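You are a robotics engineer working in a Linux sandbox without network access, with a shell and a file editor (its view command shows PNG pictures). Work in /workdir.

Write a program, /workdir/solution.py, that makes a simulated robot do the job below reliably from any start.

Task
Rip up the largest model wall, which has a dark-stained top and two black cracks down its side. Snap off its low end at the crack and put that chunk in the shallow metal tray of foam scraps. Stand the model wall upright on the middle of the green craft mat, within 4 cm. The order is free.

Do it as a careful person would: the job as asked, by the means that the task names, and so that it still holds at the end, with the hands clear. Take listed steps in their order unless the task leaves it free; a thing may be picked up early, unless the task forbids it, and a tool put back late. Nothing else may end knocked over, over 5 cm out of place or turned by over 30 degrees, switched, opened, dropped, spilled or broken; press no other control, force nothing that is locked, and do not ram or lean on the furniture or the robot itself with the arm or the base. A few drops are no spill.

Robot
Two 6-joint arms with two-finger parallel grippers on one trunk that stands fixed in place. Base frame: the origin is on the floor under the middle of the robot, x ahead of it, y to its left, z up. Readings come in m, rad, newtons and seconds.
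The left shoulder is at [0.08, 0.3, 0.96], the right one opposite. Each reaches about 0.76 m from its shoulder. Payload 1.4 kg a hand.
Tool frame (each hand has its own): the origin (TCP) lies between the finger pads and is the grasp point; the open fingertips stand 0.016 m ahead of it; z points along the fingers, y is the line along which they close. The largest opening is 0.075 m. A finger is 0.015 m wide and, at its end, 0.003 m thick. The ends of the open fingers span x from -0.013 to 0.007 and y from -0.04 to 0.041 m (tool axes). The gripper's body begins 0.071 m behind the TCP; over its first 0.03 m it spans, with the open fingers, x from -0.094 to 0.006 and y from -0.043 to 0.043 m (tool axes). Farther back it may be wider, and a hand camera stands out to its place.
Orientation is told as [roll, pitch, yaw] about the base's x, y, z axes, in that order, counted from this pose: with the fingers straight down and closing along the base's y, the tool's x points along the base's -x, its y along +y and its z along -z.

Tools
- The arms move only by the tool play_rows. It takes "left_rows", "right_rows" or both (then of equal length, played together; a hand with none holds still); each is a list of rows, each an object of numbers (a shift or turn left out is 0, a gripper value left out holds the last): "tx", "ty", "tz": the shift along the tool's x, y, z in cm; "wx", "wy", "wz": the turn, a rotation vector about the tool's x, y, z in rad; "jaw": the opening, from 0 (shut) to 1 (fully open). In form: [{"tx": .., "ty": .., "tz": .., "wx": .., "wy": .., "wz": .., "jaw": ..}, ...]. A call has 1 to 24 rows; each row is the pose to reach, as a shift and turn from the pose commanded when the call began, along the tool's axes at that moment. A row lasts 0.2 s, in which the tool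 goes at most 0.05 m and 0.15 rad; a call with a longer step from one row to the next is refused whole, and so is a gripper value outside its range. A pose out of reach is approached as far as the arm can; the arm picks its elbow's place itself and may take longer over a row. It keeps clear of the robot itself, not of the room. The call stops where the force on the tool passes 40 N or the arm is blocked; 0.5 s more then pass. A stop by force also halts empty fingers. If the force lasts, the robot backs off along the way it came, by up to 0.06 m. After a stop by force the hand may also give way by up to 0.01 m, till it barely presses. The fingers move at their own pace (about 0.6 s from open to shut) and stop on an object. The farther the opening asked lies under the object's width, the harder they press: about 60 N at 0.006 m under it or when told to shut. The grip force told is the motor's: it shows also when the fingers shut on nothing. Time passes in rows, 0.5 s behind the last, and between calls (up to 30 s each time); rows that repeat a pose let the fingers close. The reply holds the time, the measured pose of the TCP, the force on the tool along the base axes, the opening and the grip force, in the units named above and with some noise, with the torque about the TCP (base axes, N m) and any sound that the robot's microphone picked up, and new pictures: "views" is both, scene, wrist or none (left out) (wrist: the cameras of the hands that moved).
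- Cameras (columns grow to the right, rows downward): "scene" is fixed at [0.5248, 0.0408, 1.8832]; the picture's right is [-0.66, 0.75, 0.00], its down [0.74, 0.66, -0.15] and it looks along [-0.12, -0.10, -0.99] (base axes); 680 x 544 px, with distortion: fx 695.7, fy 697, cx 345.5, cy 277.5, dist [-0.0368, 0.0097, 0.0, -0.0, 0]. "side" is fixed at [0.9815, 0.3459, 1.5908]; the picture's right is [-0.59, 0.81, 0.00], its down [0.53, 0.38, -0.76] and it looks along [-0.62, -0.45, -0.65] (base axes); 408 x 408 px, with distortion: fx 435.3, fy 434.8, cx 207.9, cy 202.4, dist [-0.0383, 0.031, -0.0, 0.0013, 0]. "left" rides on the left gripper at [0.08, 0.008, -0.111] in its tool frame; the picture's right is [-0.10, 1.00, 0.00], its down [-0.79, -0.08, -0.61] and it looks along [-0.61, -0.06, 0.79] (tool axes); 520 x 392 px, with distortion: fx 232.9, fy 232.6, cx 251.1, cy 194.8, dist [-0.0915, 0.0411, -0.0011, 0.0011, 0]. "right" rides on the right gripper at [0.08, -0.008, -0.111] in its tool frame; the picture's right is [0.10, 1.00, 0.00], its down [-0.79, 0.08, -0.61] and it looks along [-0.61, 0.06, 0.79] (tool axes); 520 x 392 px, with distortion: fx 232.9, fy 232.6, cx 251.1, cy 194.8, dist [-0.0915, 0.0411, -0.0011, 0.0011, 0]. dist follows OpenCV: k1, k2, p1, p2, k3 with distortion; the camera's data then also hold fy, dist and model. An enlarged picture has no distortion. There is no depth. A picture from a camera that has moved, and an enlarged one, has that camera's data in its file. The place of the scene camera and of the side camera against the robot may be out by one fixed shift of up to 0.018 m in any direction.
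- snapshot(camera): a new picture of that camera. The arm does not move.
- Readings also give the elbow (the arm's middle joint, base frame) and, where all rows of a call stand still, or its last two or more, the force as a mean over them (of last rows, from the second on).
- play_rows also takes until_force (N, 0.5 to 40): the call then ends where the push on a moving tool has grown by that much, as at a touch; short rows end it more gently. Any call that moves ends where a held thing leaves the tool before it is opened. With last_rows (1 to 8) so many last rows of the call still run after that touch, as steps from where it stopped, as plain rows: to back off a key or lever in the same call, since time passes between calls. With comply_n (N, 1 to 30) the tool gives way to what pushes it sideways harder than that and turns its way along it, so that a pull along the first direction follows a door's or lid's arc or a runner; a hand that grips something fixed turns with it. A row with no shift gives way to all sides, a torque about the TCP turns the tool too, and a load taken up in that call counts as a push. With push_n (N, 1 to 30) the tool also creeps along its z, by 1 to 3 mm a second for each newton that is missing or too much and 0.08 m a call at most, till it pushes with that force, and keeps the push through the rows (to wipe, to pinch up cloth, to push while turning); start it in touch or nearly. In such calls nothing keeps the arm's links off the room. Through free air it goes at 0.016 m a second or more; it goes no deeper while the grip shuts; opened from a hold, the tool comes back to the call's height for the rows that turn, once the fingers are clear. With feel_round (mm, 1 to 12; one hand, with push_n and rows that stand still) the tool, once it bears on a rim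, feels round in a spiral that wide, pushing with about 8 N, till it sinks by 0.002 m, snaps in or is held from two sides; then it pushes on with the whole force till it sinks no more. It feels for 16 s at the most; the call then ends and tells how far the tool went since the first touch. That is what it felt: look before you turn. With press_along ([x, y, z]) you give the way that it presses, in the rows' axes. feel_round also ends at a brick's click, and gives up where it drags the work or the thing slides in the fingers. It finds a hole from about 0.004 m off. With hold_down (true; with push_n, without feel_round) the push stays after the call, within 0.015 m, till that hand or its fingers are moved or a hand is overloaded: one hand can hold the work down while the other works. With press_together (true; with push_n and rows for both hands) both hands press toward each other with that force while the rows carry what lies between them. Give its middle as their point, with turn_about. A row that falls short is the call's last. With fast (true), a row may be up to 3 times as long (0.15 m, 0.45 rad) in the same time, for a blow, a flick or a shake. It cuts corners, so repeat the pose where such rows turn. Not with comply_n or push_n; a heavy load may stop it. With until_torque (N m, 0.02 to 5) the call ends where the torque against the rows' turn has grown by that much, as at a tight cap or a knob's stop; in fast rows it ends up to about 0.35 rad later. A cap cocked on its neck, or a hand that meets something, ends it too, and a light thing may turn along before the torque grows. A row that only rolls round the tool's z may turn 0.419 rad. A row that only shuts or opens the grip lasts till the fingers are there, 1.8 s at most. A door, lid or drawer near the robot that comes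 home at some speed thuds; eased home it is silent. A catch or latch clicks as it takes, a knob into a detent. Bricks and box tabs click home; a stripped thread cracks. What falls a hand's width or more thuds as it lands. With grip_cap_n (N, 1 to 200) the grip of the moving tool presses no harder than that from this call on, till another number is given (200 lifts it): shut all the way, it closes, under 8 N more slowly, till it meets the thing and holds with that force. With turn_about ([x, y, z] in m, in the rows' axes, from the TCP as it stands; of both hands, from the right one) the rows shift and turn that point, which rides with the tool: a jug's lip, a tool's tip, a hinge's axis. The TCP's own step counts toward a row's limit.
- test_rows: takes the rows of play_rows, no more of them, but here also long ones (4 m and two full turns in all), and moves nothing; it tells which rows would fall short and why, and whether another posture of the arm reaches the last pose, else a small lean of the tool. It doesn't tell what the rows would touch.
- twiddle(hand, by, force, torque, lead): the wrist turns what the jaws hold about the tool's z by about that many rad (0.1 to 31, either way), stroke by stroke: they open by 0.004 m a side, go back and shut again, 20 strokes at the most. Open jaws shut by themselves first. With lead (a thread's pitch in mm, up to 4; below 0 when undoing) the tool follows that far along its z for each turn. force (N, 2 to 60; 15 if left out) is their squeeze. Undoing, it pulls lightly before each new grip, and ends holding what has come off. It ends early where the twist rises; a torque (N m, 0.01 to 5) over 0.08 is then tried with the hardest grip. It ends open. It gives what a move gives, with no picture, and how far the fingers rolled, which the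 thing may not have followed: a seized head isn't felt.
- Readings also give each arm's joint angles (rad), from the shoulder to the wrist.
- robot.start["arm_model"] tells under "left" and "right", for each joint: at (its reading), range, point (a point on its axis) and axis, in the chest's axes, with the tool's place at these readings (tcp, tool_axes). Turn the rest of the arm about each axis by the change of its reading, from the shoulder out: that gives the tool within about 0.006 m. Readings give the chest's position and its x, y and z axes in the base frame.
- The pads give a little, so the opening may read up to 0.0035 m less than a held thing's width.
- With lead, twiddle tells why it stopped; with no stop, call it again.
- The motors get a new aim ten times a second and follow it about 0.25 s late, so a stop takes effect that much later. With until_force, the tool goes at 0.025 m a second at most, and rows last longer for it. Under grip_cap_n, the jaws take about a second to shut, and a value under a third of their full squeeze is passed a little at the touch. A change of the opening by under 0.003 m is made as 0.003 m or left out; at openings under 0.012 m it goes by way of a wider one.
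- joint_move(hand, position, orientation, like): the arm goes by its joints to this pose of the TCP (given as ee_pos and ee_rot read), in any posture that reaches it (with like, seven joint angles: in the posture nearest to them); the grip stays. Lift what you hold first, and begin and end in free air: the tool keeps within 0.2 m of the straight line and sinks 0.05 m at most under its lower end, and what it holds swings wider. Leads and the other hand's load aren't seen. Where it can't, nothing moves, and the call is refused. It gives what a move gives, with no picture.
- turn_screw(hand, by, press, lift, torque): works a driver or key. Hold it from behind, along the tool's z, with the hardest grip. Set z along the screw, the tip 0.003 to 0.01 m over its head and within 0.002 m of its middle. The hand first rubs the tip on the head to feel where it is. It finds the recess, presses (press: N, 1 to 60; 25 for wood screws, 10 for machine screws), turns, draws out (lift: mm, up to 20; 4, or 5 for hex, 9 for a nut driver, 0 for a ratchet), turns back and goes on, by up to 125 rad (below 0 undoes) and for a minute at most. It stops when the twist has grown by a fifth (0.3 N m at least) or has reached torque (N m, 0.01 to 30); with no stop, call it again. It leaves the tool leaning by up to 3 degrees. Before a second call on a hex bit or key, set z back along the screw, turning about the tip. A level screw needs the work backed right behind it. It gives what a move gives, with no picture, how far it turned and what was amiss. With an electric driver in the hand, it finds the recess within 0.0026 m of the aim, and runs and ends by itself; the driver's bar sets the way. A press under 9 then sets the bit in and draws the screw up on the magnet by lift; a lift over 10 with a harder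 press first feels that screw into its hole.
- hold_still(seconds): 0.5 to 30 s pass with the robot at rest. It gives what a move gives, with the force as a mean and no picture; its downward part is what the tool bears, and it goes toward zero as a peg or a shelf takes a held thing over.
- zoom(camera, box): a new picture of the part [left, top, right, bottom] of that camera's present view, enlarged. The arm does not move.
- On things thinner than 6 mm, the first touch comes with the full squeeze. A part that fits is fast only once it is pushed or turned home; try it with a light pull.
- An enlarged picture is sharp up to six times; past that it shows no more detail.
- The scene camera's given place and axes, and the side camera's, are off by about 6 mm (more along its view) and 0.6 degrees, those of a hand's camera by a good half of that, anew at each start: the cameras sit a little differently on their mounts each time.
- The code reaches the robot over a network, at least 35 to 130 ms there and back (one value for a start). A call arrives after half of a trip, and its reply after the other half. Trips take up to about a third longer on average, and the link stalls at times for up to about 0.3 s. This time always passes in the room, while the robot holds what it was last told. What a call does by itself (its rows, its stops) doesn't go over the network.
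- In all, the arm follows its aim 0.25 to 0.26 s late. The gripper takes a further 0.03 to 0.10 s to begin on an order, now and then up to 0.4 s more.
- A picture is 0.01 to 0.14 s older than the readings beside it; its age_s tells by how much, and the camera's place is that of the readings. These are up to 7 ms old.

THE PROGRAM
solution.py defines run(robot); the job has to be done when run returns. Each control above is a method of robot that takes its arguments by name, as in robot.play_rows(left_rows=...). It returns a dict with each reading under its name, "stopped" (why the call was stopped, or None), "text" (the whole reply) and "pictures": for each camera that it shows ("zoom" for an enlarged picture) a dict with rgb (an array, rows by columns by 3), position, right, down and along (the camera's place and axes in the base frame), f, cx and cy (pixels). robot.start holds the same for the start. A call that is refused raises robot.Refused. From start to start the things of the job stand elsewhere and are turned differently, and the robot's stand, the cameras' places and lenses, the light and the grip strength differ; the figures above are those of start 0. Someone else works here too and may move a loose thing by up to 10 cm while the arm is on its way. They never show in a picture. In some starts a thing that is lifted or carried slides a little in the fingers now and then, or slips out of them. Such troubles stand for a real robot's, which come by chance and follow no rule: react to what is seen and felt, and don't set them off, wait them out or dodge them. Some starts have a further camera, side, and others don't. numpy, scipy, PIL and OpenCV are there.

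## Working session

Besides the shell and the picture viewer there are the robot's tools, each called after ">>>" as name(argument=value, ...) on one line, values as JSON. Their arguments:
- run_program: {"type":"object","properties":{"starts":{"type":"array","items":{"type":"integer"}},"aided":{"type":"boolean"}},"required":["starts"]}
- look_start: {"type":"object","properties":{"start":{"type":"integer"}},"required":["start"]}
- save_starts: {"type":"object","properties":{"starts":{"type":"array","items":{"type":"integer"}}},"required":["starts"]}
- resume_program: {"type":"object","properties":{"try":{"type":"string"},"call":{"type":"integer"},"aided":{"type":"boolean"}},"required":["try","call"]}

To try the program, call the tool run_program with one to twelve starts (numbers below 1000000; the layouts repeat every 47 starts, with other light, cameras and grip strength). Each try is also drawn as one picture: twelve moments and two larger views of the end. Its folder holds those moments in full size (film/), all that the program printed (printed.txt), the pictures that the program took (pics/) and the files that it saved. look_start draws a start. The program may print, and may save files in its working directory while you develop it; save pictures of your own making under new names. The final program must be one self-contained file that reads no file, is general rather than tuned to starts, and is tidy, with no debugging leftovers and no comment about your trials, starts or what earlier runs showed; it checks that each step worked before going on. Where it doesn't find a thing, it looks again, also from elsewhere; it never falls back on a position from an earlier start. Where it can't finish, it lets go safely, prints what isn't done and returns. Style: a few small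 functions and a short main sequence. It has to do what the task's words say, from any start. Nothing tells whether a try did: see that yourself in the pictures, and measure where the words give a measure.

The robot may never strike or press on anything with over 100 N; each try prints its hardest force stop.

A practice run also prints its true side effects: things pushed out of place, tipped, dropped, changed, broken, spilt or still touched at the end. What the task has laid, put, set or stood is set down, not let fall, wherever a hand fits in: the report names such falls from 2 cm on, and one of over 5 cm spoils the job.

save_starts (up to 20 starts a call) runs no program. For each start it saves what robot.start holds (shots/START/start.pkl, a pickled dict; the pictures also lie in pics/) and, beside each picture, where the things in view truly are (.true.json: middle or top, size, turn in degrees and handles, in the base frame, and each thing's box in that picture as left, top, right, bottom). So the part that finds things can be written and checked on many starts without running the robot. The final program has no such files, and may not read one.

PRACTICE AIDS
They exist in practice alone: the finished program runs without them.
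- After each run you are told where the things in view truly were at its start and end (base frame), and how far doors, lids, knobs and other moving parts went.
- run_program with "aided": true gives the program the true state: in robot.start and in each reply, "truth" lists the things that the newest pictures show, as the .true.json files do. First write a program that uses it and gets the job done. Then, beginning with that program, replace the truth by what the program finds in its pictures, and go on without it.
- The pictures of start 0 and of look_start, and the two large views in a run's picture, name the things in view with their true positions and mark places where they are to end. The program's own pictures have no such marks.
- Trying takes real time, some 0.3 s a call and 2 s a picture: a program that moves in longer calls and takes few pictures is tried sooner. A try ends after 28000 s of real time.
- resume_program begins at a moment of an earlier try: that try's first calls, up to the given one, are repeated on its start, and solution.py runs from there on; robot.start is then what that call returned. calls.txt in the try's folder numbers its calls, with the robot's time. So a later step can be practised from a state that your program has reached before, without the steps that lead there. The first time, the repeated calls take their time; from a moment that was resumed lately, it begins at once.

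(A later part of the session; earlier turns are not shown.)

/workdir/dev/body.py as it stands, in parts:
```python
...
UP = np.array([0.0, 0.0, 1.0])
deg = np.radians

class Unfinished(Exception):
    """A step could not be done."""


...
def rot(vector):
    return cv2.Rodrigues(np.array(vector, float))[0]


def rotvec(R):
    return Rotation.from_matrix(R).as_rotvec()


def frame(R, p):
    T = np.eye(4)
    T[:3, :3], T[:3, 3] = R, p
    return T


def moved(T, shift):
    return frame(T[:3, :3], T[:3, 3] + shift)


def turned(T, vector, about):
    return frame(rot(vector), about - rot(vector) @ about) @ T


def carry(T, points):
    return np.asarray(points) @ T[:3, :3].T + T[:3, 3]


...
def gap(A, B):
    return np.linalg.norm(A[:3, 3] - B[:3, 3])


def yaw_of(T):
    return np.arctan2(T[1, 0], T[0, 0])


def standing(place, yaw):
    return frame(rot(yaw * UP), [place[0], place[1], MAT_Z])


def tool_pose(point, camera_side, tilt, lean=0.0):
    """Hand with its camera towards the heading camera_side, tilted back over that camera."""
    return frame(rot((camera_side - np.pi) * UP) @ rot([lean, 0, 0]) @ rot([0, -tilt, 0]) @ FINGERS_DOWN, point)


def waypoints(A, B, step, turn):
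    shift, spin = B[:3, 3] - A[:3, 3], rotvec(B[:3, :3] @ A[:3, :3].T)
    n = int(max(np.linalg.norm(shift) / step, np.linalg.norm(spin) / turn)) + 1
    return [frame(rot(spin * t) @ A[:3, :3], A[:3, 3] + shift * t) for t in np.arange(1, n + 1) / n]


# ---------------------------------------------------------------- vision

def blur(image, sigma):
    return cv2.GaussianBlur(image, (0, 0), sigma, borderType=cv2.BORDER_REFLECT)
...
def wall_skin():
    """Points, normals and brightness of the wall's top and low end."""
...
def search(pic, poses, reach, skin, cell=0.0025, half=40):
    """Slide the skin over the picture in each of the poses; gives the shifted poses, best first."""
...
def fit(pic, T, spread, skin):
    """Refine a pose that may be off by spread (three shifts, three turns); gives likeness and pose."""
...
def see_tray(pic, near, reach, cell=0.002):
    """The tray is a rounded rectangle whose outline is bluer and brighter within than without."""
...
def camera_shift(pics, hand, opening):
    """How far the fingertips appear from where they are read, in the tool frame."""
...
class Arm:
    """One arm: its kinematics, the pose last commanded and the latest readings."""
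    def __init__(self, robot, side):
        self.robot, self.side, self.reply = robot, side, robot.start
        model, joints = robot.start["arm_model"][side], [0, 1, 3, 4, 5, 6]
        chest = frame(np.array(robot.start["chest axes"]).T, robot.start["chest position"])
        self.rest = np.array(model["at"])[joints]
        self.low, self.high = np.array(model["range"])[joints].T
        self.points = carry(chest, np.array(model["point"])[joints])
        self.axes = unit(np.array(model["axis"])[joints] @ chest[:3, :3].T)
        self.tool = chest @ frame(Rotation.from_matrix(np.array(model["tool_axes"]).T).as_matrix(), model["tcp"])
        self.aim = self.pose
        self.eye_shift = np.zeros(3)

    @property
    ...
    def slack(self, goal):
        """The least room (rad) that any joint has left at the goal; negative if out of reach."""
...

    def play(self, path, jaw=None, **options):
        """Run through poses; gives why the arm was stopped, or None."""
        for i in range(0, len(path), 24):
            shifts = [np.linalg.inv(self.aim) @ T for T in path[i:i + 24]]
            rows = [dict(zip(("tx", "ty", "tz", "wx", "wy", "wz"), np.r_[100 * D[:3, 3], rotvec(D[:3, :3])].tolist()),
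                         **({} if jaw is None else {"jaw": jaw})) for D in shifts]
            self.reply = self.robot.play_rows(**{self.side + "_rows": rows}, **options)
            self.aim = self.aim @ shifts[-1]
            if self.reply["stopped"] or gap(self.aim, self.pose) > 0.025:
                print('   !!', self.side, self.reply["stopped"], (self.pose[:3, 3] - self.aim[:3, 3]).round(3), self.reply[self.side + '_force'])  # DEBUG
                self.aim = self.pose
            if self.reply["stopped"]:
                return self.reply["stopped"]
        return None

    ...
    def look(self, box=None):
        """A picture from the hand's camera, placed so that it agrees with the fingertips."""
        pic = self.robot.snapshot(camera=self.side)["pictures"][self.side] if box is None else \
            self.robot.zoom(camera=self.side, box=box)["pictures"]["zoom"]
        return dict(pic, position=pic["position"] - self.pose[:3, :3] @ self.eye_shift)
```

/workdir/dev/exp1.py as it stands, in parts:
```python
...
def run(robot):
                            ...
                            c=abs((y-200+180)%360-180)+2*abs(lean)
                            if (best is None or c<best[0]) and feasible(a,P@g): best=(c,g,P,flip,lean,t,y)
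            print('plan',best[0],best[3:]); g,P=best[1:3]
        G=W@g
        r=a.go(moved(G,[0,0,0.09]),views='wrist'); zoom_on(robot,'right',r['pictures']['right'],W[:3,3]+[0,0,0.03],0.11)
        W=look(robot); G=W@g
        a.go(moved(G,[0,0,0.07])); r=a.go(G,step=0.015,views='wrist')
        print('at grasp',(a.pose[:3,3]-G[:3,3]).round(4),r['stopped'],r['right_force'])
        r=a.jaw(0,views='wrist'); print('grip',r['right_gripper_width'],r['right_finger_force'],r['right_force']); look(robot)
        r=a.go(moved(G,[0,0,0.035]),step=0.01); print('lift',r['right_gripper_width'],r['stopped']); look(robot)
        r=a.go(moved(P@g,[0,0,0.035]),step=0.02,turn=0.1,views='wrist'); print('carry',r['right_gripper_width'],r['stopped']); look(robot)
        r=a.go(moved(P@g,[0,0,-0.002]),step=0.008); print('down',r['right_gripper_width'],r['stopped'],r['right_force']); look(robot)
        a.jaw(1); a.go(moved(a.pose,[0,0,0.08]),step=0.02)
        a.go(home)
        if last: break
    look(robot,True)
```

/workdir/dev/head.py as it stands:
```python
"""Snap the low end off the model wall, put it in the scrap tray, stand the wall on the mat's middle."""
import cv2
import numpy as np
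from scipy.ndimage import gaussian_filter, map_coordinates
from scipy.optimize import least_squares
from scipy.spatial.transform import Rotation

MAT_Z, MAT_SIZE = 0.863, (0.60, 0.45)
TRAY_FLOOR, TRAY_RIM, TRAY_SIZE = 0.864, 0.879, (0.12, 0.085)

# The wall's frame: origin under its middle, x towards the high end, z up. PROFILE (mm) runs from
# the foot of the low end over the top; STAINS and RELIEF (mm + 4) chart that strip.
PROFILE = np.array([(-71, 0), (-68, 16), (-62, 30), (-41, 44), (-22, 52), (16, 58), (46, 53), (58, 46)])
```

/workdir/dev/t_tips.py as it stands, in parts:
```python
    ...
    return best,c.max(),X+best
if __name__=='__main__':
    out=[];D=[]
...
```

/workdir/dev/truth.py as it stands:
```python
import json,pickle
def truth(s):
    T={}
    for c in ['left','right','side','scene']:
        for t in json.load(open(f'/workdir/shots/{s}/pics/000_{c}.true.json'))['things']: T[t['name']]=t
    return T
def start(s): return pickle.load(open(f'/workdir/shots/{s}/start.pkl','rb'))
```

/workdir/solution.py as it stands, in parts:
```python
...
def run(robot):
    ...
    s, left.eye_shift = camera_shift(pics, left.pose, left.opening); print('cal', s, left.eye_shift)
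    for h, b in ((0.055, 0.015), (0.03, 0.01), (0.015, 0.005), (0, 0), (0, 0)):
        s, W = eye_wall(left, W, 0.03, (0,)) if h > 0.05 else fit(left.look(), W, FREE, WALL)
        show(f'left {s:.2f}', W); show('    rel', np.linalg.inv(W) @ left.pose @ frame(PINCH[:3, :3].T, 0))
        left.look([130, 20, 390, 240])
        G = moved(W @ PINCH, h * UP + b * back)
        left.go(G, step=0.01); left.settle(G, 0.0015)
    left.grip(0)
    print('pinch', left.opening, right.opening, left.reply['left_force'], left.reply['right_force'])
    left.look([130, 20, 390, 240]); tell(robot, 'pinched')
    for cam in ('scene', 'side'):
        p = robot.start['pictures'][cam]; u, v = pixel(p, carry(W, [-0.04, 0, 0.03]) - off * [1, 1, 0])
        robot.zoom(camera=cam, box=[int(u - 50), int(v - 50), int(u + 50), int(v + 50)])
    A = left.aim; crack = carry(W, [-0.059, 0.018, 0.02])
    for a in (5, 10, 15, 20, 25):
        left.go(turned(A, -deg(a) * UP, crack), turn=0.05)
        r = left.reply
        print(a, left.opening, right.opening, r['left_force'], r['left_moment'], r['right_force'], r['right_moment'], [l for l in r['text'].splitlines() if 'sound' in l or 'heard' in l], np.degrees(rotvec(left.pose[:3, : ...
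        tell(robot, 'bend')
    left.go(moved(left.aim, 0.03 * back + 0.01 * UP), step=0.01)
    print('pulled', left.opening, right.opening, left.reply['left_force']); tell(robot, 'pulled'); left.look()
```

```bash
cd /workdir; cp dev/body.py dev/body_v1.py; python3 - <<'E'
s=open('dev/body.py').read()
s=s.replace('''class Unfinished(Exception):
    """A step could not be done."""''','''class Mishap(Exception):
    """A step did not go as it should."""


def check(condition, trouble):
    if not condition:
        raise Mishap(trouble)''')
s=s.replace('''def yaw_of(T):
    return np.arctan2(T[1, 0], T[0, 0])
''','''def yaw_of(T):
    return np.arctan2(T[1, 0], T[0, 0]) % (2 * np.pi)


def apart(a, b):
    return abs((a - b + np.pi) % (2 * np.pi) - np.pi)
''')
a=s.index('def waypoints'); b=s.index('# ---------------------------------------------------------------- vision')
s=s[:a]+'''def waypoints(A, B, step, turn):
    """Poses from A to B; the hand swings round with its camera on the robot's side."""
    shift, swing = B[:3, 3] - A[:3, 3], (yaw_of(B) - yaw_of(A)) * UP
    tip = rotvec(rot(-swing) @ B[:3, :3] @ A[:3, :3].T)
    n = int(max(np.linalg.norm(shift) / step, (np.linalg.norm(swing) + np.linalg.norm(tip)) / turn)) + 1
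    return [frame(rot(swing * t) @ rot(tip * t) @ A[:3, :3], A[:3, 3] + shift * t) for t in np.arange(1, n + 1) / n]


'''+s[b:]
a=s.index('    def play(self')
s=s[:a]+'''    def reaches(self, goal):
        return self.slack(goal) > 0.08 and self.slack(moved(goal, HOVER * UP)) > 0

    def play(self, path, jaw=None, **options):
        for i in range(0, len(path), 24):
            shifts = [np.linalg.inv(self.aim) @ T for T in path[i:i + 24]]
            rows = [dict(zip(("tx", "ty", "tz", "wx", "wy", "wz"), np.r_[100 * D[:3, 3], rotvec(D[:3, :3])].tolist()),
                         **({} if jaw is None else {"jaw": jaw})) for D in shifts]
            self.reply = self.robot.play_rows(**{self.side + "_rows": rows}, **options)
            self.aim = self.aim @ shifts[-1]
            if self.reply["stopped"] or gap(self.aim, self.pose) > 0.025:
                print('   !!', self.side, self.reply["stopped"], (self.pose[:3, 3] - self.aim[:3, 3]).round(3), self.reply[self.side + '_force'])  # DEBUG
                self.aim = self.pose
            check(not self.reply["stopped"], f"the {self.side} arm was stopped: {self.reply['stopped']}")

    def go(self, *goals, step=0.03, turn=0.12, **options):
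        path = [self.aim]
        for goal in goals:
            path += waypoints(path[-1], goal, step, turn)
        self.play(path[1:], **options)

    def settle(self, goal, within):
        """Go to the goal and make up for the joints' friction until the hand is read there."""
        self.go(goal, step=0.012)
        for _ in range(6):
            aim = frame(goal[:3, :3] @ self.pose[:3, :3].T @ self.aim[:3, :3],
                        self.aim[:3, 3] + goal[:3, 3] - self.pose[:3, 3])
            if gap(self.pose, goal) < within or gap(aim, goal) > 0.018:
                return
            self.go(aim, step=0.012)

    def grip(self, jaw):
        self.play([self.aim], jaw=jaw)

    def touch_down(self):
        """Sink until what the hand holds rests on something."""
        for _ in range(4):
            before = self.pose
            self.play([self.aim] * 6, push_n=2, press_along=(-UP @ self.aim[:3, :3]).tolist())
            print('   sink', ((self.pose[:3, 3] - before[:3, 3]) * 1e3).round(1), self.reply[self.side + '_force'], self.reply['text'].splitlines()[0][:150])  # DEBUG
            self.aim = moved(self.aim, (self.pose[2, 3] - self.aim[2, 3]) * UP)
            if before[2, 3] - self.pose[2, 3] < 0.004:
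                return

    def park(self):
        goal = tool_pose([0.30, 0.36 if self.side == "left" else -0.36, 1.03], np.pi, deg(25))
        if gap(self.aim, goal) > 0.01:
            self.go(moved(self.aim, max(0, 0.99 - self.aim[2, 3]) * UP), step=0.02)
            self.go(goal, step=0.04, jaw=1)

    def look(self):
        """A picture from the hand's camera, placed so that it agrees with the fingertips."""
        pic = self.robot.snapshot(camera=self.side)["pictures"][self.side]
        if len(self.finger_views) < 4 and self.opening > 0.073:
            self.finger_views.append(pic)
            if len(self.finger_views) > 2:
                clarity, shift = camera_shift(self.finger_views, self.pose, self.opening)
                print(f'   cal {self.side} {clarity:.2f}', shift * 1e3)  # DEBUG
                self.eye_shift = shift if clarity > 0.6 else self.eye_shift
        return dict(pic, position=pic["position"] - self.pose[:3, :3] @ self.eye_shift)
'''
s=s.replace('''        self.eye_shift = np.zeros(3)
''','''        self.finger_views, self.eye_shift = [robot.start["pictures"][side]], np.zeros(3)
        self.offset = np.zeros(3)  # from where the fixed camera sees a thing to where this arm finds it
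''')
open('dev/body.py','w').write(s)
E
cat > dev/job2.py <<'E'


# ---------------------------------------------------------------- the job

HOVER, LIFT = 0.08, 0.035
SPOT, SPOT_YAW = np.array([-0.145, 0.075, 0]), deg(266)
MIDDLE = np.array([0, 0.012, 0])
FLAT = (0.01, 0.01, 0.0005, 0.01, 0.01, 0.15)
FREE = (0.015, 0.015, 0.015, 0.05, 0.05, 0.1)
HOLD = tool_pose([0.025, 0, 0.038], 0, deg(45))
PINCH = tool_pose([-0.0745, 0, 0.020], np.pi, deg(45))


def show(tag, T):  # DEBUG
    print(tag, (T[:3, 3] * 1e3).round(1), np.degrees(Rotation.from_matrix(T[:3, :3]).as_euler('xyz')).round(1))  # DEBUG


class Job:
    """The arms and what is known about the bench."""

    def __init__(self, robot):
        self.robot, self.skin = robot, wall_skin()
        self.arms = self.right, self.left = Arm(robot, "right"), Arm(robot, "left")
        self.mat = self.tray = None


def views(job):
    """Pictures of the bench from one place after another, with the arms out of the way."""
    for arm in job.arms:
        arm.park()
    for camera in ("scene", "side"):
        if camera in job.robot.start["pictures"]:
            yield job.robot.snapshot(camera=camera)["pictures"][camera]
    for arm, y in zip(job.arms, (-0.15, 0.15)):
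        arm.go(tool_pose([0.40, y, 1.08], np.pi, 0), step=0.04)
        pic = arm.look()
        arm.park()
        yield pic


def find(job, name, see, enough):
    for pic in views(job):
        score, pose = see(pic)
        show(f'{name} {score:.2f}', pose)  # DEBUG
        if score > enough:
            return pose
    raise Mishap(f"the {name} is not in sight")


def find_wall(job):
    def see(pic):
        poses = search(pic, [standing(job.mat + [-0.05, 0.08, 0], a) for a in deg(np.arange(0, 360, 6))], 0.3, job.skin)
        return max((fit(pic, T, FLAT, job.skin) for T in poses[:5]), key=lambda f: f[0])

    return find(job, "wall", see, 0.7)


def find_tray(job):
    return find(job, "tray", lambda pic: see_tray(pic, job.mat + [-0.05, 0.39, 0], 0.22), 0.78)


def eye_wall(job, arm, wall, reach):
    """The wall's pose as this arm's camera sees it."""
    pic = arm.look()
    if reach:
        wall = search(pic, [wall @ frame(rot(a * UP), 0) for a in (0, -0.1, 0.1)], reach, job.skin)[0]
    score, wall = fit(pic, wall, FREE, job.skin)
    show(f'  {arm.side} eye {score:.2f}', wall)  # DEBUG
    check(score > 0.6, "the wall is not where it was")
    return wall


def holds(arm):
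    return 0.03 < arm.opening < 0.041


def take_wall(job, arm, wall, grasp):
    """Grip the wall that the fixed camera saw; gives its pose for this arm."""
    for _ in range(2):
        arm.go(moved(wall @ grasp, arm.offset + HOVER * UP), step=0.04)
        seen = eye_wall(job, arm, moved(wall, arm.offset), 0.05)
        offset = seen[:3, 3] - wall[:3, 3]
        if np.linalg.norm(offset - arm.offset) < 0.02:
            break
        check(gap(find_wall(job), wall) < 0.005, "the wall has been moved")
        arm.offset = offset
    arm.offset = offset
    goal = frame(rot(yaw_of(seen) * UP) @ grasp[:3, :3], carry(seen, grasp[:3, 3]))
    arm.go(moved(goal, 0.06 * UP), jaw=0.9)
    arm.settle(goal, 0.004)
    arm.grip(0)
    print('  grip', arm.opening, ((arm.pose[:3, 3] - goal[:3, 3]) * 1e3).round(1), 'offset', (offset * 1e3).round(1))  # DEBUG
    check(holds(arm), "the fingers missed the wall")


def plan_move(job, wall, goal):
    """The arm, its grasp on the wall and the hand's last pose that leave the wall most nearly at the goal."""
    options = []
    for arm, side, tilt, lean, miss in itertools.product(
            job.arms, (0, np.pi), deg([15, 0, 30, 45]), deg([0, 10, -10, 20, -20]), deg(np.arange(-180, 180, 15))):
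        cost = abs(miss) + 3 * abs(lean) + 0.1 * abs(tilt - deg(15)) + 0.03 * side + 2 * (arm is job.left)
        # A hand that is tilted far carries its camera low; only the robot's side is free for that.
        if tilt < deg(20) or apart(yaw_of(wall) + side, np.pi) < deg(60):
            options.append((cost, arm, side, tilt, lean, miss))

    @functools.cache
    def takes(arm, side, tilt, lean):
        return arm.reaches(moved(wall, arm.offset) @ tool_pose([0.005, 0, 0.043], side, tilt, lean))

    for cost, arm, side, tilt, lean, miss in sorted(options, key=lambda option: option[0]):
        put = standing(goal[:3, 3], yaw_of(goal) + miss) @ tool_pose([0.005, 0, 0.043], side, tilt)
        if takes(arm, side, tilt, lean) and arm.reaches(moved(put, arm.offset)):
            print('plan', arm.side, np.degrees([side, tilt, lean, miss]).round())  # DEBUG
            return arm, tool_pose([0.005, 0, 0.043], side, tilt, lean), put
    raise Mishap("the wall is out of reach")


def stand_wall(job, goal, leeway):
    """Pick and place the wall until it is seen standing at the goal; gives its pose."""
    for _ in range(5):
        wall = find_wall(job)
        if gap(wall, goal) < 0.018 and apart(yaw_of(wall), yaw_of(goal)) < leeway:
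            return wall
        arm, grasp, put = plan_move(job, wall, goal)
        take_wall(job, arm, wall, grasp)
        put, lifted = moved(put, arm.offset), moved(arm.pose, LIFT * UP)
        halfway = moved(lifted, (put[:3, 3] - arm.pose[:3, 3]) / 2)
        arm.go(lifted, halfway, moved(put, LIFT * UP), moved(put, 0.008 * UP), step=0.015, turn=0.1)
        check(holds(arm), "the wall slipped out of the fingers")
        arm.touch_down()
        arm.grip(0.9)
    raise Mishap("the wall does not come to stand in its place")


def pinch_low_end(job, arm, wall):
    """Come down on the low end in short steps, looking before each, and shut the fingers on it."""
    back = -wall[:3, 0]
    arm.go(moved(wall @ PINCH, 0.10 * UP + 0.04 * back), moved(wall @ PINCH, HOVER * UP + 0.02 * back), step=0.04)
    seen = wall
    for height in (0.055, 0.03, 0.015, 0, 0):
        seen = eye_wall(job, arm, seen, 0.05 if height > 0.05 else 0)
        show('      rel', np.linalg.inv(seen) @ arm.pose @ frame(PINCH[:3, :3].T, 0))  # DEBUG
        if height == 0.03:
            arm.grip(0.75)
        arm.settle(moved(seen @ PINCH, height * (UP + 0.3 * back)), 0.0015 if height < 0.02 else 0.004)
    arm.offset = seen[:3, 3] - wall[:3, 3]
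    arm.grip(0)
    check(holds(arm), "the fingers missed the low end")
    return seen


def snap_off_end(job):
    """snap the low end off the wall"""
    job.mat = find(job, "mat", see_mat, 0.25)[:3, 3]
    for arm in job.arms:
        arm.look()
    wall = stand_wall(job, standing(job.mat + SPOT, SPOT_YAW), deg(12))
    job.tray = find_tray(job)
    take_wall(job, job.right, wall, HOLD)
    left = job.left
    wall = pinch_low_end(job, left, wall)
    start, hinge = left.aim, carry(wall, [-0.059, -0.018, 0.02])
    for angle in deg([5, 10, 15, 20, 25, 30]):
        left.go(turned(start, angle * UP, hinge), turn=0.05)
        r = left.reply; print('  bend', round(np.degrees(angle)), left.opening, r['right_gripper_width'], r['left_moment'][2], r['right_moment'][2], r['left_force'])  # DEBUG
    left.go(moved(left.aim, -0.03 * wall[:3, 0] + 0.008 * UP), step=0.01)
    print('  pulled', left.opening, left.reply['left_force'])  # DEBUG
    check(holds(left), "the low end slipped out of the fingers")
    job.skin = tuple(part[..., 18:, :] if part.shape[-1] == 3 else part[:, 18:] for part in job.skin)
    job.right.grip(0.9)
    job.right.park()


def put_chunk_in_tray(job):
    """put the chunk in the tray"""
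    arm, tray = job.left, job.tray
    check(holds(arm), "the chunk is lost")
    point = np.r_[tray[:2, 3], TRAY_FLOOR + 0.025] + arm.offset
    goals = [tool_pose(point, side, tilt) for tilt in deg([25, 35, 45])
             for side in sorted(deg(np.arange(185, 256, 10)), key=lambda a: abs(np.sin(a - yaw_of(tray))))]
    goal = next(goal for goal in goals if arm.reaches(goal))
    show('tray goal', goal)  # DEBUG
    lifted = moved(arm.pose, (goal[2, 3] + LIFT - arm.pose[2, 3]) * UP)
    arm.go(lifted, moved(goal, LIFT * UP), step=0.015, turn=0.1)
    check(holds(arm), "the chunk slipped out of the fingers")
    arm.look()
    print('  offset', arm.offset.round(4))  # DEBUG
    arm.settle(moved(goal, 0.012 * UP), 0.003)
    arm.touch_down()
    arm.look()
    arm.grip(0.6)
    arm.park()
    job.tray = find_tray(job)


def stand_on_middle(job):
    """stand the wall on the middle of the mat"""
    stand_wall(job, standing(job.mat + MIDDLE, np.pi), np.pi)


def let_go(job):
    for arm in job.arms:
        if 0.005 < arm.opening < 0.055:
            arm.touch_down()
        arm.grip(max(arm.opening / 0.075, 0.8) if arm.opening < 0.07 else 1)
    for arm in job.arms:
        arm.park()


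def run(robot):
    job = Job(robot)
    for step in (snap_off_end, put_chunk_in_tray, stand_on_middle):
        for _ in range(3):
            try:
                step(job)
                break
            except (Mishap, robot.Refused) as trouble:
                print(f"Trouble: {trouble}")
                let_go(job)
        else:
            print(f"Not done: {step.__doc__}")
E
sed -i 's/^import cv2$/import functools\nimport itertools\n\nimport cv2/' dev/head.py
cat > dev/build.sh <<'E'
cd /workdir; cat dev/head.py dev/model.txt dev/body.py dev/job2.py > solution.py; python3 -c "import solution"
E
sh dev/build.sh; python3 --version
cat > dev/t_planmove.py <<'E'
import sys,time,numpy as np
sys.path.insert(0,'dev'); sys.path.insert(0,'.')
from truth import *
from solution import *
class R: pass
for s in range(47):
    r=R(); r.start=start(s); T=truth(s); job=Job(r)
    m=np.array(T['middle of the craft mat']['top']); w=T['model wall']; tr=T['scrap tray']
    W=standing(w['centre'],deg(w['yaw'])); t=time.time()
    print(s,(W[:2,3]-m[:2]).round(2),round(w['yaw']%360),end=' ')
    G=standing(m+SPOT,SPOT_YAW)
    arm,g,put=plan_move(job,W,G)
    tin=m[:2]+[.016,.219]
    d=min(np.linalg.norm(carry(W@g,[x,y,z])[:2]-tin) for x,y,z in[(0,.04,0),(0,-.04,0),(-.03,.045,-.03),(-.03,-.045,-.03)])-.03
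    point=np.r_[tr['centre'][:2],TRAY_FLOOR+.025]
    ok=[[int(job.left.reaches(tool_pose(point,a,tl))) for a in deg([185,220,255])] for tl in deg([25,35])]
    print('     tin %.3f'%d,'hold %.2f pinch %.2f'%(job.right.slack(G@HOLD),job.left.slack(G@PINCH)),ok,'%.1fs'%(time.time()-t),end=' ')
    plan_move(job,G,standing(m+MIDDLE,np.pi))
E
python3 dev/t_planmove.py | paste - - 
```

```text
Python 3.13.15
0 [-0.09  0.12] 340 plan right [180.  30.   0.  30.]	     tin 0.067 hold 0.57 pinch 0.56 [[1, 1, 0], [1, 1, 0]] 0.2s Traceback (most recent call last):
  File "/workdir/dev/t_planmove.py", line 18, in <module>
    plan_move(job,G,standing(m+MIDDLE,np.pi))
    ~~~~~~~~~^^^^^^^^^^^^^^^^^^^^^^^^^^^^^^^^
  File "/workdir/solution.py", line 520, in plan_move
    raise Mishap("the wall is out of reach")
solution.Mishap: the wall is out of reach
```

```bash
cd /workdir; python3 - <<'E'
import sys,time,numpy as np
sys.path.insert(0,'dev'); sys.path.insert(0,'.')
from truth import *
from solution import *
class R: pass
r=R(); r.start=start(0); job=Job(r); a=job.right
print(np.degrees([a.low,a.high]).round())
for x,y in ((.47,-.13),(.52,-.08),(.562,-.2),(.612,-.24),(.662,-.14),(.69,-.08)):
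    print(x,y)
    for tl in (0,15,30,45):
        print('  ',tl,' '.join('%5.2f'%min(a.slack(tool_pose([x,y,.906],deg(s),deg(tl))),9) + ('*' if a.reaches(tool_pose([x,y,.906],deg(s),deg(tl))) else ' ') for s in range(75,330,15)))
E
```

```text
[[-148.  -88.    2.  -88.    2. -118.]
 [ 173.  118.  175.   88.  178.  118.]]
0.47 -0.13
   0 -1.00   0.19   0.28   0.24   0.20   0.15   0.11   0.08   0.07   0.07   0.08   0.11   0.15   0.19   0.24   0.28   0.19 
   15 -1.00   0.08   0.20   0.29   0.37*  0.44*  0.51*  0.55*  0.57*  0.57*  0.55*  0.51*  0.45*  0.37*  0.29   0.20   0.08 
   30 -1.00  -1.00   0.08   0.30   0.51*  0.70*  0.85*  0.95*  1.00*  1.00*  0.95*  0.85*  0.70*  0.51*  0.30   0.07  -1.00 
   45 -1.00  -1.00  -1.00   0.26   0.63*  0.86*  0.87*  0.77*  0.72*  0.72*  0.77*  0.87*  0.86*  0.64*  0.26  -1.00  -1.00 
0.52 -0.08
   0 -1.00   0.02  -1.00  -1.00  -1.00  -1.00  -1.00  -1.00  -1.00  -1.00  -1.00  -1.00  -1.00  -1.00  -1.00  -1.00  -1.00 
   15 -1.00  -1.00  -1.00  -1.00  -1.00   0.06   0.18   0.24   0.28   0.28   0.26   0.21   0.12  -1.00  -1.00  -1.00  -1.00 
   30 -1.00  -1.00  -1.00  -1.00   0.22   0.48*  0.66*  0.79*  0.86*  0.87*  0.83*  0.72*  0.56*  0.34   0.00  -1.00  -1.00 
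   45 -1.00  -1.00  -1.00  -1.00   0.38   0.78*  0.98*  1.11*  1.04*  1.03*  1.08*  1.06*  0.90*  0.56*  0.06  -1.00  -1.00 
0.562 -0.2
   0  0.01  -1.00  -1.00  -1.00  -1.00  -1.00  -1.00  -1.00  -1.00  -1.00  -1.00  -1.00  -1.00  -1.00  -1.00  -1.00  -1.00 
   15 -1.00  -1.00  -1.00  -1.00  -0.01   0.15   0.22   0.25   0.26   0.24   0.19   0.10  -1.00  -1.00  -1.00  -1.00  -1.00 
   30 -1.00  -1.00  -1.00   0.19   0.46   0.65*  0.78*  0.85*  0.86*  0.82*  0.73*  0.56*  0.34  -1.00  -1.00  -1.00  -1.00 
   45 -1.00  -1.00  -1.00   0.35   0.76*  0.98*  1.13*  1.05*  1.04*  1.08*  1.07*  0.90*  0.57*  0.07  -1.00  -1.00  -1.00 
0.612 -0.24
   0 -1.00  -1.00  -1.00  -1.00  -1.00  -1.00  -1.00  -1.00  -1.00  -1.00  -1.00  -1.00  -1.00  -1.00  -1.00  -1.00  -1.00 
   15 -1.00  -1.00  -1.00  -1.00  -1.00  -1.00  -1.00  -1.00  -1.00  -1.00  -1.00  -1.00  -1.00  -1.00  -1.00  -1.00  -1.00 
   30 -1.00  -1.00  -1.00  -1.00  -0.07   0.39   0.53   0.59   0.58   0.51   0.35  -1.00  -1.00  -1.00  -1.00  -1.00  -1.00 
   45 -1.00  -1.00  -1.00   0.09   0.67*  0.93*  1.06*  1.12*  1.12*  1.05*  0.90*  0.61* -1.00  -1.00  -1.00  -1.00  -1.00 
0.662 -0.14
   0 -1.00  -1.00  -1.00  -1.00  -1.00  -1.00  -1.00  -1.00  -1.00  -1.00  -1.00  -1.00  -1.00  -1.00  -1.00  -1.00  -1.00 
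   15 -1.00  -1.00  -1.00  -1.00  -1.00  -1.00  -1.00  -1.00  -1.00  -1.00  -1.00  -1.00  -1.00  -1.00  -1.00  -1.00  -1.00 
   30 -1.00  -1.00  -1.00  -1.00  -1.00  -1.00  -1.00  -1.00  -1.00  -1.00  -1.00  -1.00  -1.00  -1.00  -1.00  -1.00  -1.00 
   45 -1.00  -1.00  -1.00  -1.00  -1.00  -1.00   0.33   0.53   0.59*  0.53   0.33  -1.00  -1.00  -1.00  -1.00  -1.00  -1.00 
0.69 -0.08
   0 -1.00  -1.00  -1.00  -1.00  -1.00  -1.00  -1.00  -1.00  -1.00  -1.00  -1.00  -1.00  -1.00  -1.00  -1.00  -1.00  -1.00 
   15 -1.00  -1.00  -1.00  -1.00  -1.00  -1.00  -1.00  -1.00  -1.00  -1.00  -1.00  -1.00  -1.00  -1.00  -1.00  -1.00  -1.00 
   30 -1.00  -1.00  -1.00  -1.00  -1.00  -1.00  -1.00  -1.00  -1.00  -1.00  -1.00  -1.00  -1.00  -1.00  -1.00  -1.00  -1.00 
   45 -1.00  -1.00  -1.00  -1.00  -1.00  -1.00  -1.00  -1.00  -1.00  -1.00  -1.00  -1.00  -1.00  -1.00  -1.00  -1.00  -1.00 
```

```bash
cd /workdir; python3 - <<'E'
s=open('dev/job2.py').read()
a=s.index('def plan_move'); b=s.index('def stand_wall')
s=s[:a]+'''def camera_clear(job, hand):
    """A tilted hand carries its camera low; for that only the mat's front and middle strips are free."""
    x, y, z = carry(hand, HAND_CAMERA) - job.mat
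    return z > 0.11 or x < -0.115 or -0.03 < y < 0.15


def plan_move(job, wall, goal):
    """The arm, its grasp on the wall and the hand's last pose that leave the wall most nearly at the goal."""
    @functools.cache
    def can(arm, put, side, tilt, angle):
        hand = (standing(goal[:3, 3], yaw_of(goal) + angle) if put else wall) @ tool_pose(CARRY, side, tilt, 0 if put else angle)
        return hand if camera_clear(job, hand) and arm.reaches(moved(hand, arm.offset)) else None

    def cost(arm, side, tilt, lean, miss):
        return abs(miss) + 3 * abs(lean) + 0.1 * abs(tilt - deg(35)) + 0.03 * side + 4 * (arm is job.left)

    options = itertools.product(job.arms, (0, np.pi), deg([15, 30, 45, 55]), deg([0, 10, -10, 20, -20, 30, -30]),
                                deg(np.arange(-180, 180, 10)))
    for arm, side, tilt, lean, miss in sorted(options, key=lambda option: cost(*option)):
        if can(arm, False, side, tilt, lean) is not None and can(arm, True, side, tilt, miss) is not None:
            print('plan', arm.side, np.degrees([side, tilt, lean, miss]).round())  # DEBUG
            return arm, tool_pose(CARRY, side, tilt, lean), can(arm, True, side, tilt, miss)
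    raise Mishap("the wall is out of reach")


'''+s[b:]
s=s.replace('HOLD = tool_pose(','HAND_CAMERA, CARRY = (0.08, 0, -0.111), (0.005, 0, 0.043)\nHOLD = tool_pose(')
s=s.replace('MIDDLE = np.array([0, 0.012, 0])','MIDDLE = np.array([-0.005, 0.012, 0])')
open('dev/job2.py','w').write(s)
E
sh dev/build.sh
cat > dev/t_planmove.py <<'E'
import sys,time,numpy as np,io,contextlib
sys.path.insert(0,'dev'); sys.path.insert(0,'.')
from truth import *
from solution import *
class R: pass
def chain(job,W,G,lee):
    out=[]
    for k in range(5):
        if gap(W,G)<0.018 and apart(yaw_of(W),yaw_of(G))<lee: return out
        f=io.StringIO()
        try:
            with contextlib.redirect_stdout(f): arm,g,put=plan_move(job,W,G)
        except Mishap: return out+['FAIL']
        out.append(f.getvalue()[5:].strip().replace('  ',' ').replace('  ',' ').replace('right','R').replace('left','L'))
        if k==0:
            tin=job.mat[:2]+[.016,.219]
            d=min(np.linalg.norm(carry(W@g,[x,y,z])[:2]-tin) for x,y,z in[(0,.04,0),(0,-.04,0),(-.03,.045,-.03),(-.03,-.045,-.03)])-.03
            if d<0.03: out.append('tin %.3f'%d)
        P=put@np.linalg.inv(g); W=standing(P[:3,3],yaw_of(P))
        W=standing(G[:3,3],yaw_of(put)+ (np.pi if g[0,0]<0 else 0))
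    return out+['LOOP']
if __name__=='__main__':
  for s in range(47):
    r=R(); r.start=start(s); T=truth(s); job=Job(r)
    m=job.mat=np.array(T['middle of the craft mat']['top']); w=T['model wall']; tr=T['scrap tray']
    W=standing(w['centre'],deg(w['yaw'])); t=time.time()
    G=standing(m+SPOT,SPOT_YAW)
    point=np.r_[tr['centre'][:2],TRAY_FLOOR+.025]
    ok=' '.join(''.join(str(int(job.left.reaches(tool_pose(point,a,tl)))) for a in deg([185,220,255])) for tl in deg([25,35,45]))
    print(s,W[:2,3].round(2),round(w['yaw']%360),chain(job,W,G,deg(12)),chain(job,G,standing(m+MIDDLE,np.pi),4),'hold %.2f pinch %.2f'%(job.right.slack(G@HOLD),job.left.slack(G@PINCH)),ok,'%.1fs'%(time.time()-t))
E
python3 dev/t_planmove.py
```

```text
0 [ 0.52 -0.13] 340 ['R [180. 30. 0. 30.]', 'R [ 0. 15. -10. 0.]'] ['R [ 0. 30. 0. 0.]'] hold 0.57 pinch 0.56 110 110 110 0.4s
1 [ 0.57 -0.13] 255 ['R [ 0. 15. -20. 0.]'] ['R [ 0. 45. 0. 0.]'] hold 0.70 pinch 0.80 110 110 110 0.1s
2 [ 0.56 -0.18] 275 ['R [ 0. 15. -20. 0.]'] ['R [ 0. 30. 0. 0.]'] hold 0.57 pinch 0.56 100 110 110 0.1s
3 [ 0.51 -0.14] 352 ['R [180. 30. 0. 20.]', 'R [ 0. 15. 0. 0.]'] ['R [ 0. 30. 0. 0.]'] hold 0.62 pinch 0.93 110 110 110 0.1s
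4 [ 0.54 -0.12] 196 ['R [ 0. 30. 0. 0.]'] ['R [ 0. 30. 0. 0.]'] hold 0.78 pinch 0.89 110 110 110 0.1s
5 [ 0.43 -0.  ] 3 ['R [180. 30. 0. 50.]', 'R [ 0. 15. -10. -10.]'] ['R [ 0. 45. 0. 0.]'] hold 0.81 pinch 0.80 110 110 110 0.5s
6 [ 0.37 -0.04] 170 ['R [ 0. 30. 0. 0.]'] ['R [ 0. 30. 0. 0.]'] hold 0.78 pinch 0.89 110 110 110 0.1s
7 [ 0.54 -0.12] 192 ['R [ 0. 45. 0. 0.]'] ['R [ 0. 45. 0. 0.]'] hold 0.66 pinch 0.52 100 110 110 0.1s
8 [ 0.54 -0.07] 283 ['R [ 0. 30. -30. -10.]'] ['R [ 0. 45. 0. 0.]'] hold 0.66 pinch 0.52 110 110 110 0.4s
9 [ 0.5 -0.1] 166 ['R [ 0. 30. 0. 0.]'] ['R [ 0. 45. 0. 0.]'] hold 0.70 pinch 0.80 100 110 110 0.1s
10 [ 0.58 -0.08] 10 ['R [180. 55. 0. 50.]', 'R [180. 55. 0. 50.]', 'R [180. 55. 0. 50.]', 'R [180. 55. 0. 50.]', 'R [180. 55. 0. 50.]', 'LOOP'] ['R [ 0. 45. 0. 0.]'] hold 0.66 pinch 0.52 000 100 110 1.2s
11 [ 0.63 -0.15] 300 ['R [180. 30. 30. 40.]', 'R [ 0. 15. -10. 0.]'] ['R [ 0. 45. 0. 0.]'] hold 0.70 pinch 0.80 110 110 110 0.4s
12 [ 0.42 -0.06] 3 ['R [180. 30. 0. 40.]', 'R [ 0. 15. -10. 0.]'] ['R [ 0. 45. 0. 0.]'] hold 0.70 pinch 0.80 110 110 110 0.4s
13 [ 0.55 -0.12] 222 ['R [ 0. 30. 0. 0.]'] ['R [ 0. 30. 0. 0.]'] hold 0.78 pinch 0.89 110 110 110 0.1s
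14 [ 0.62 -0.2 ] 201 ['R [ 0. 45. 0. 0.]'] ['R [ 0. 30. 0. 0.]'] hold 0.57 pinch 0.55 000 100 110 0.1s
15 [ 0.46 -0.16] 6 ['R [180. 30. 0. 30.]', 'R [ 0. 15. 0. 0.]'] ['R [ 0. 30. 0. 0.]'] hold 0.78 pinch 0.89 110 110 110 0.2s
16 [ 0.63 -0.09] 192 ['R [ 0. 45. 0. 0.]'] ['R [ 0. 45. 0. 0.]'] hold 0.56 pinch 0.25 000 100 110 0.1s
17 [ 0.68 -0.14] 10 ['R [180. 55. 0. 40.]', 'R [180. 30. 0. 40.]', 'R [180. 30. 0. 40.]', 'R [180. 30. 0. 40.]', 'R [180. 30. 0. 40.]', 'LOOP'] ['R [ 0. 45. 0. 0.]'] hold 0.44 pinch -1.00 000 100 110 0.9s
18 [ 0.51 -0.16] 300 ['R [ 0. 15. -10. 0.]'] ['R [ 0. 45. 0. 0.]'] hold 0.70 pinch 0.80 110 110 110 0.1s
19 [ 0.56 -0.16] 260 ['R [ 0. 45. 0. 0.]'] ['R [ 0. 45. 0. 0.]'] hold 0.57 pinch 0.25 000 100 110 0.1s
20 [ 0.66 -0.06] 163 ['R [ 0. 55. 10. 0.]'] ['R [ 0. 45. 0. 0.]'] hold 0.66 pinch 0.52 100 110 110 0.2s
21 [ 0.5  -0.09] 346 ['R [180. 30. 0. 50.]', 'R [ 0. 15. -10. 0.]'] ['R [ 0. 30. 0. 0.]'] hold 0.82 pinch 0.85 111 111 111 0.5s
22 [ 0.52 -0.15] 71 ['R [180. 30. 0. 40.]', 'R [180. 30. 0. 40.]', 'R [180. 30. 0. 40.]', 'R [180. 30. 0. 40.]', 'R [180. 30. 0. 40.]', 'LOOP'] ['R [ 0. 45. 0. 0.]'] hold 0.44 pinch -1.00 100 110 110 0.9s
23 [ 0.62 -0.13] 237 ['R [ 0. 30. -20. 0.]'] ['R [ 0. 45. 0. 0.]'] hold 0.70 pinch 0.80 110 110 110 0.2s
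24 [ 0.54 -0.12] 239 ['R [ 0. 45. 0. 0.]'] ['R [ 0. 45. 0. 0.]'] hold 0.66 pinch 0.52 000 110 110 0.1s
25 [ 0.45 -0.14] 322 ['R [180. 30. 0. 30.]', 'R [ 0. 15. 0. 0.]'] ['R [ 0. 30. 0. 0.]'] hold 0.78 pinch 0.89 111 111 110 0.2s
26 [ 0.49 -0.06] 124 ['R [ 0. 30. 10. 0.]'] ['R [ 0. 30. 0. 0.]'] hold 0.82 pinch 0.85 111 111 111 0.1s
27 [ 0.57 -0.11] 250 ['R [ 0. 15. -20. 0.]'] ['R [ 0. 30. 0. 0.]'] hold 0.82 pinch 0.85 111 111 111 0.1s
28 [ 0.46 -0.14] 280 ['R [ 0. 30. 0. 0.]'] ['R [ 0. 30. 0. 0.]'] hold 0.57 pinch 0.55 110 110 110 0.1s
29 [ 0.5  -0.08] 191 ['R [ 0. 30. 0. 0.]'] ['R [ 0. 30. 0. 0.]'] hold 0.82 pinch 0.85 111 111 111 0.0s
30 [ 0.54 -0.12] 261 ['R [ 0. 15. -20. 0.]'] ['R [ 0. 30. 0. 0.]'] hold 0.82 pinch 0.85 110 110 110 0.1s
31 [ 0.52 -0.05] 10 ['R [180. 55. 0. 40.]', 'R [180. 55. 0. 40.]', 'R [180. 55. 0. 40.]', 'R [180. 55. 0. 40.]', 'R [180. 55. 0. 40.]', 'LOOP'] ['R [ 0. 45. 0. 0.]'] hold 0.57 pinch 0.26 110 110 110 0.9s
32 [ 0.54 -0.06] 118 ['R [ 0. 30. 20. 0.]'] ['R [ 0. 45. 0. 0.]'] hold 0.57 pinch 0.25 000 110 110 0.3s
33 [ 0.52 -0.04] 1 ['R [180. 30. 0. 50.]', 'R [ 0. 15. -10. 0.]'] ['R [ 0. 30. 0. 0.]'] hold 0.82 pinch 0.85 111 111 111 0.4s
34 [ 0.49 -0.12] 239 ['R [ 0. 30. 0. 0.]'] ['R [ 0. 45. 0. 0.]'] hold 0.70 pinch 0.80 111 111 110 0.1s
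35 [ 0.48 -0.13] 188 ['R [ 0. 30. 0. 0.]'] ['R [ 0. 30. 0. 0.]'] hold 0.78 pinch 0.89 100 110 110 0.1s
36 [ 0.64 -0.1 ] 251 ['FAIL'] ['R [ 0. 45. 0. 0.]'] hold 0.81 pinch 0.81 110 110 110 0.2s
37 [ 0.56 -0.08] 179 ['R [ 0. 45. 0. 0.]'] ['R [ 0. 45. 0. 0.]'] hold 0.81 pinch 0.81 110 110 110 0.1s
38 [ 0.65 -0.13] 19 ['R [180. 55. 0. 40.]', 'R [180. 55. 0. 40.]', 'R [180. 55. 0. 40.]', 'R [180. 55. 0. 40.]', 'R [180. 55. 0. 40.]', 'LOOP'] ['R [ 0. 45. 0. 0.]'] hold 0.57 pinch 0.25 110 110 110 0.9s
39 [ 0.54 -0.15] 194 ['R [ 0. 30. 0. 0.]'] ['R [ 0. 45. 0. 0.]'] hold 0.70 pinch 0.80 110 110 110 0.1s
40 [ 0.64 -0.17] 266 ['R [ 0. 15. -30. 0.]'] ['R [ 0. 45. 0. 0.]'] hold 0.70 pinch 0.80 110 110 110 0.1s
41 [ 0.45 -0.1 ] 210 ['R [ 0. 30. 0. 0.]'] ['R [ 0. 30. 0. 0.]'] hold 0.82 pinch 0.85 111 111 111 0.0s
42 [ 0.49 -0.13] 249 ['R [ 0. 30. 0. 0.]'] ['R [ 0. 45. 0. 0.]'] hold 0.70 pinch 0.80 111 110 110 0.1s
43 [ 0.6  -0.12] 154 ['R [ 0. 45. 0. 0.]'] ['R [ 0. 45. 0. 0.]'] hold 0.70 pinch 0.80 100 110 110 0.1s
44 [ 0.52 -0.21] 280 ['R [ 0. 15. -10. 0.]'] ['R [ 0. 30. 0. 0.]'] hold 0.62 pinch 0.93 110 110 110 0.2s
45 [0.46 0.01] 194 ['R [ 0. 30. 0. 0.]'] ['R [ 0. 45. 0. 0.]'] hold 0.81 pinch 0.81 111 111 110 0.1s
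46 [ 0.62 -0.15] 15 ['R [180. 45. 0. 40.]', 'R [ 0. 15. -10. 0.]'] ['R [ 0. 45. 0. 0.]'] hold 0.70 pinch 0.80 100 110 110 0.4s
```

```bash
cd /workdir; python3 - <<'E'
import sys,time,numpy as np
sys.path.insert(0,'dev'); sys.path.insert(0,'.')
from truth import *
from solution import *
class R: pass
r=R(); r.start=start(0); job=Job(r)
print('            ',' '.join('%13d'%a for a in range(260,305,8)))
for dy in (.075,.105):
  print(dy)
  for x,y in ((.562,-.154),(.612,-.204),(.662,-.154),(.662,-.254),(.682,-.274),(.682,-.134)):
    row=[]
    for a in range(260,305,8):
        G=standing([x-.145,y+dy],deg(a))
        row.append('%5.2f%s/%5.2f%s'%(job.right.slack(G@HOLD),' *'[int(job.right.reaches(G@HOLD))],job.left.slack(G@PINCH),' *'[int(job.left.reaches(G@PINCH))]))
    print(x,y,' '.join(row))
E
```

```text
                       260           268           276           284           292           300
0.075
0.562 -0.154  0.81*/ 0.81*  0.81*/ 0.87*  0.70*/ 0.95*  0.50*/ 0.86*  0.31*/ 0.77*  0.12 / 0.71*
0.612 -0.204  0.80*/ 0.59*  0.65*/ 0.86*  0.45*/ 0.97*  0.24 / 1.07*  0.03 / 1.13* -1.00 / 1.06*
0.662 -0.154  0.81*/ 0.10   0.61*/ 0.61*  0.37 / 0.87*  0.09 / 0.98* -1.00 / 1.09* -1.00 / 1.13*
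0.662 -0.254  0.61*/-1.00   0.39*/-1.00   0.15 / 0.41  -1.00 / 0.66* -1.00 / 0.82* -1.00 / 0.91*
0.682 -0.274  0.50*/-1.00   0.26 /-1.00  -1.00 /-1.00  -1.00 / 0.30  -1.00 / 0.53  -1.00 / 0.65*
0.682 -0.134  0.77*/-1.00   0.56*/ 0.45   0.28 / 0.77* -1.00 / 0.95* -1.00 / 1.05* -1.00 / 1.16*
0.105
0.562 -0.154  0.84*/ 0.78*  0.83*/ 0.84*  0.76*/ 0.91*  0.57*/ 0.78*  0.36*/ 0.70*  0.16 / 0.63*
0.612 -0.204  0.83*/ 0.63*  0.72*/ 0.86*  0.52*/ 0.94*  0.31 / 1.04*  0.08 / 1.03* -1.00 / 0.96*
0.662 -0.154  0.85*/ 0.30   0.65*/ 0.65*  0.41 / 0.87*  0.12 / 0.95* -1.00 / 1.05* -1.00 / 1.05*
0.662 -0.254  0.68*/-1.00   0.46*/ 0.23   0.23 / 0.60* -1.00 / 0.82* -1.00 / 0.95* -1.00 / 1.04*
0.682 -0.274  0.58*/-1.00   0.34 /-1.00   0.07 / 0.18  -1.00 / 0.54  -1.00 / 0.73* -1.00 / 0.84*
0.682 -0.134  0.80*/-1.00   0.59*/ 0.53   0.30 / 0.79* -1.00 / 0.92* -1.00 / 1.02* -1.00 / 1.10*
```

```bash
cd /workdir; python3 - <<'E'
import sys,time,numpy as np
sys.path.insert(0,'dev'); sys.path.insert(0,'.')
from truth import *
from solution import *
class R: pass
r=R(); r.start=start(0); job=Job(r)
print('            ',' '.join('%13d'%a for a in range(260,305,8)))
for lean in (-8,8,15):
  print(lean)
  for x,y in ((.562,-.154),(.662,-.154),(.662,-.254),(.682,-.274),(.682,-.134)):
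    row=[]
    for a in range(260,305,8):
        G=standing([x-.145,y+.1],deg(a))@frame(rot([deg(lean),0,0]),0)
        row.append('%5.2f%s/%5.2f%s'%(job.right.slack(G@HOLD),' *'[int(job.right.reaches(G@HOLD))],job.left.slack(G@PINCH),' *'[int(job.left.reaches(G@PINCH))]))
    print(x,y,' '.join(row))
from collections import Counter
print(Counter(tuple(truth(s)['middle of the craft mat']['top'][:2]) for s in range(47)))
E
```

```text
                       260           268           276           284           292           300
-8
0.562 -0.154  0.81*/ 0.56*  0.74*/ 0.78*  0.54*/ 0.84*  0.33*/ 0.91*  0.12 / 0.79* -1.00 / 0.69*
0.662 -0.154  0.62*/-1.00   0.37 / 0.27  -1.00 / 0.66* -1.00 / 0.87* -1.00 / 0.95* -1.00 / 1.05*
0.662 -0.254  0.42*/-1.00   0.17 /-1.00  -1.00 / 0.21  -1.00 / 0.60* -1.00 / 0.81* -1.00 / 0.95*
0.682 -0.274  0.28 /-1.00  -1.00 /-1.00  -1.00 /-1.00  -1.00 / 0.15  -1.00 / 0.53  -1.00 / 0.72*
0.682 -0.134  0.55 /-1.00   0.16 /-1.00  -1.00 / 0.54  -1.00 / 0.81* -1.00 / 0.92* -1.00 / 1.02*
8
0.562 -0.154  0.69*/ 0.84*  0.78*/ 0.90*  0.82*/ 0.78*  0.64*/ 0.69*  0.43*/ 0.63*  0.22*/ 0.59*
0.662 -0.154  0.93*/ 0.66*  0.85*/ 0.87*  0.70*/ 0.95*  0.46*/ 1.05*  0.19 / 1.05* -1.00 / 0.98*
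0.662 -0.254  0.82*/ 0.22   0.65*/ 0.60*  0.44*/ 0.82*  0.24 / 0.96* -1.00 / 1.04* -1.00 / 1.09*
0.682 -0.274  0.79*/-1.00   0.59*/ 0.19   0.37*/ 0.54   0.10 / 0.73* -1.00 / 0.84* -1.00 / 0.89*
0.682 -0.134  0.94*/ 0.54   0.85*/ 0.81*  0.65*/ 0.92*  0.38 / 1.01* -1.00 / 1.10* -1.00 / 1.02*
15
0.562 -0.154  0.57*/ 0.88*  0.64*/ 0.77*  0.74*/ 0.67*  0.64*/ 0.60*  0.43*/ 0.56*  0.21*/ 0.55*
0.662 -0.154  0.99*/ 0.78*  0.90*/ 0.91*  0.74*/ 1.02*  0.54*/ 1.02*  0.33*/ 0.95*  0.11 / 0.91*
0.662 -0.254  0.85*/ 0.62*  0.65*/ 0.84*  0.44*/ 0.99*  0.23*/ 1.08*  0.01 / 1.13* -1.00 / 1.15*
0.682 -0.274  0.79*/ 0.22   0.59*/ 0.57*  0.38*/ 0.76*  0.16*/ 0.88* -1.00 / 0.94* -1.00 / 0.96*
0.682 -0.134  1.01*/ 0.71*  0.91*/ 0.88*  0.77*/ 0.98*  0.58*/ 1.08*  0.37 / 0.99*  0.01 / 0.94*
Counter({(0.612, -0.204): 12, (0.562, -0.154): 7, (0.562, -0.204): 6, (0.662, -0.154): 5, (0.662, -0.204): 5, (0.612, -0.254): 4, (0.612, -0.154): 4, (0.562, -0.254): 2, (0.662, -0.254): 2})
```

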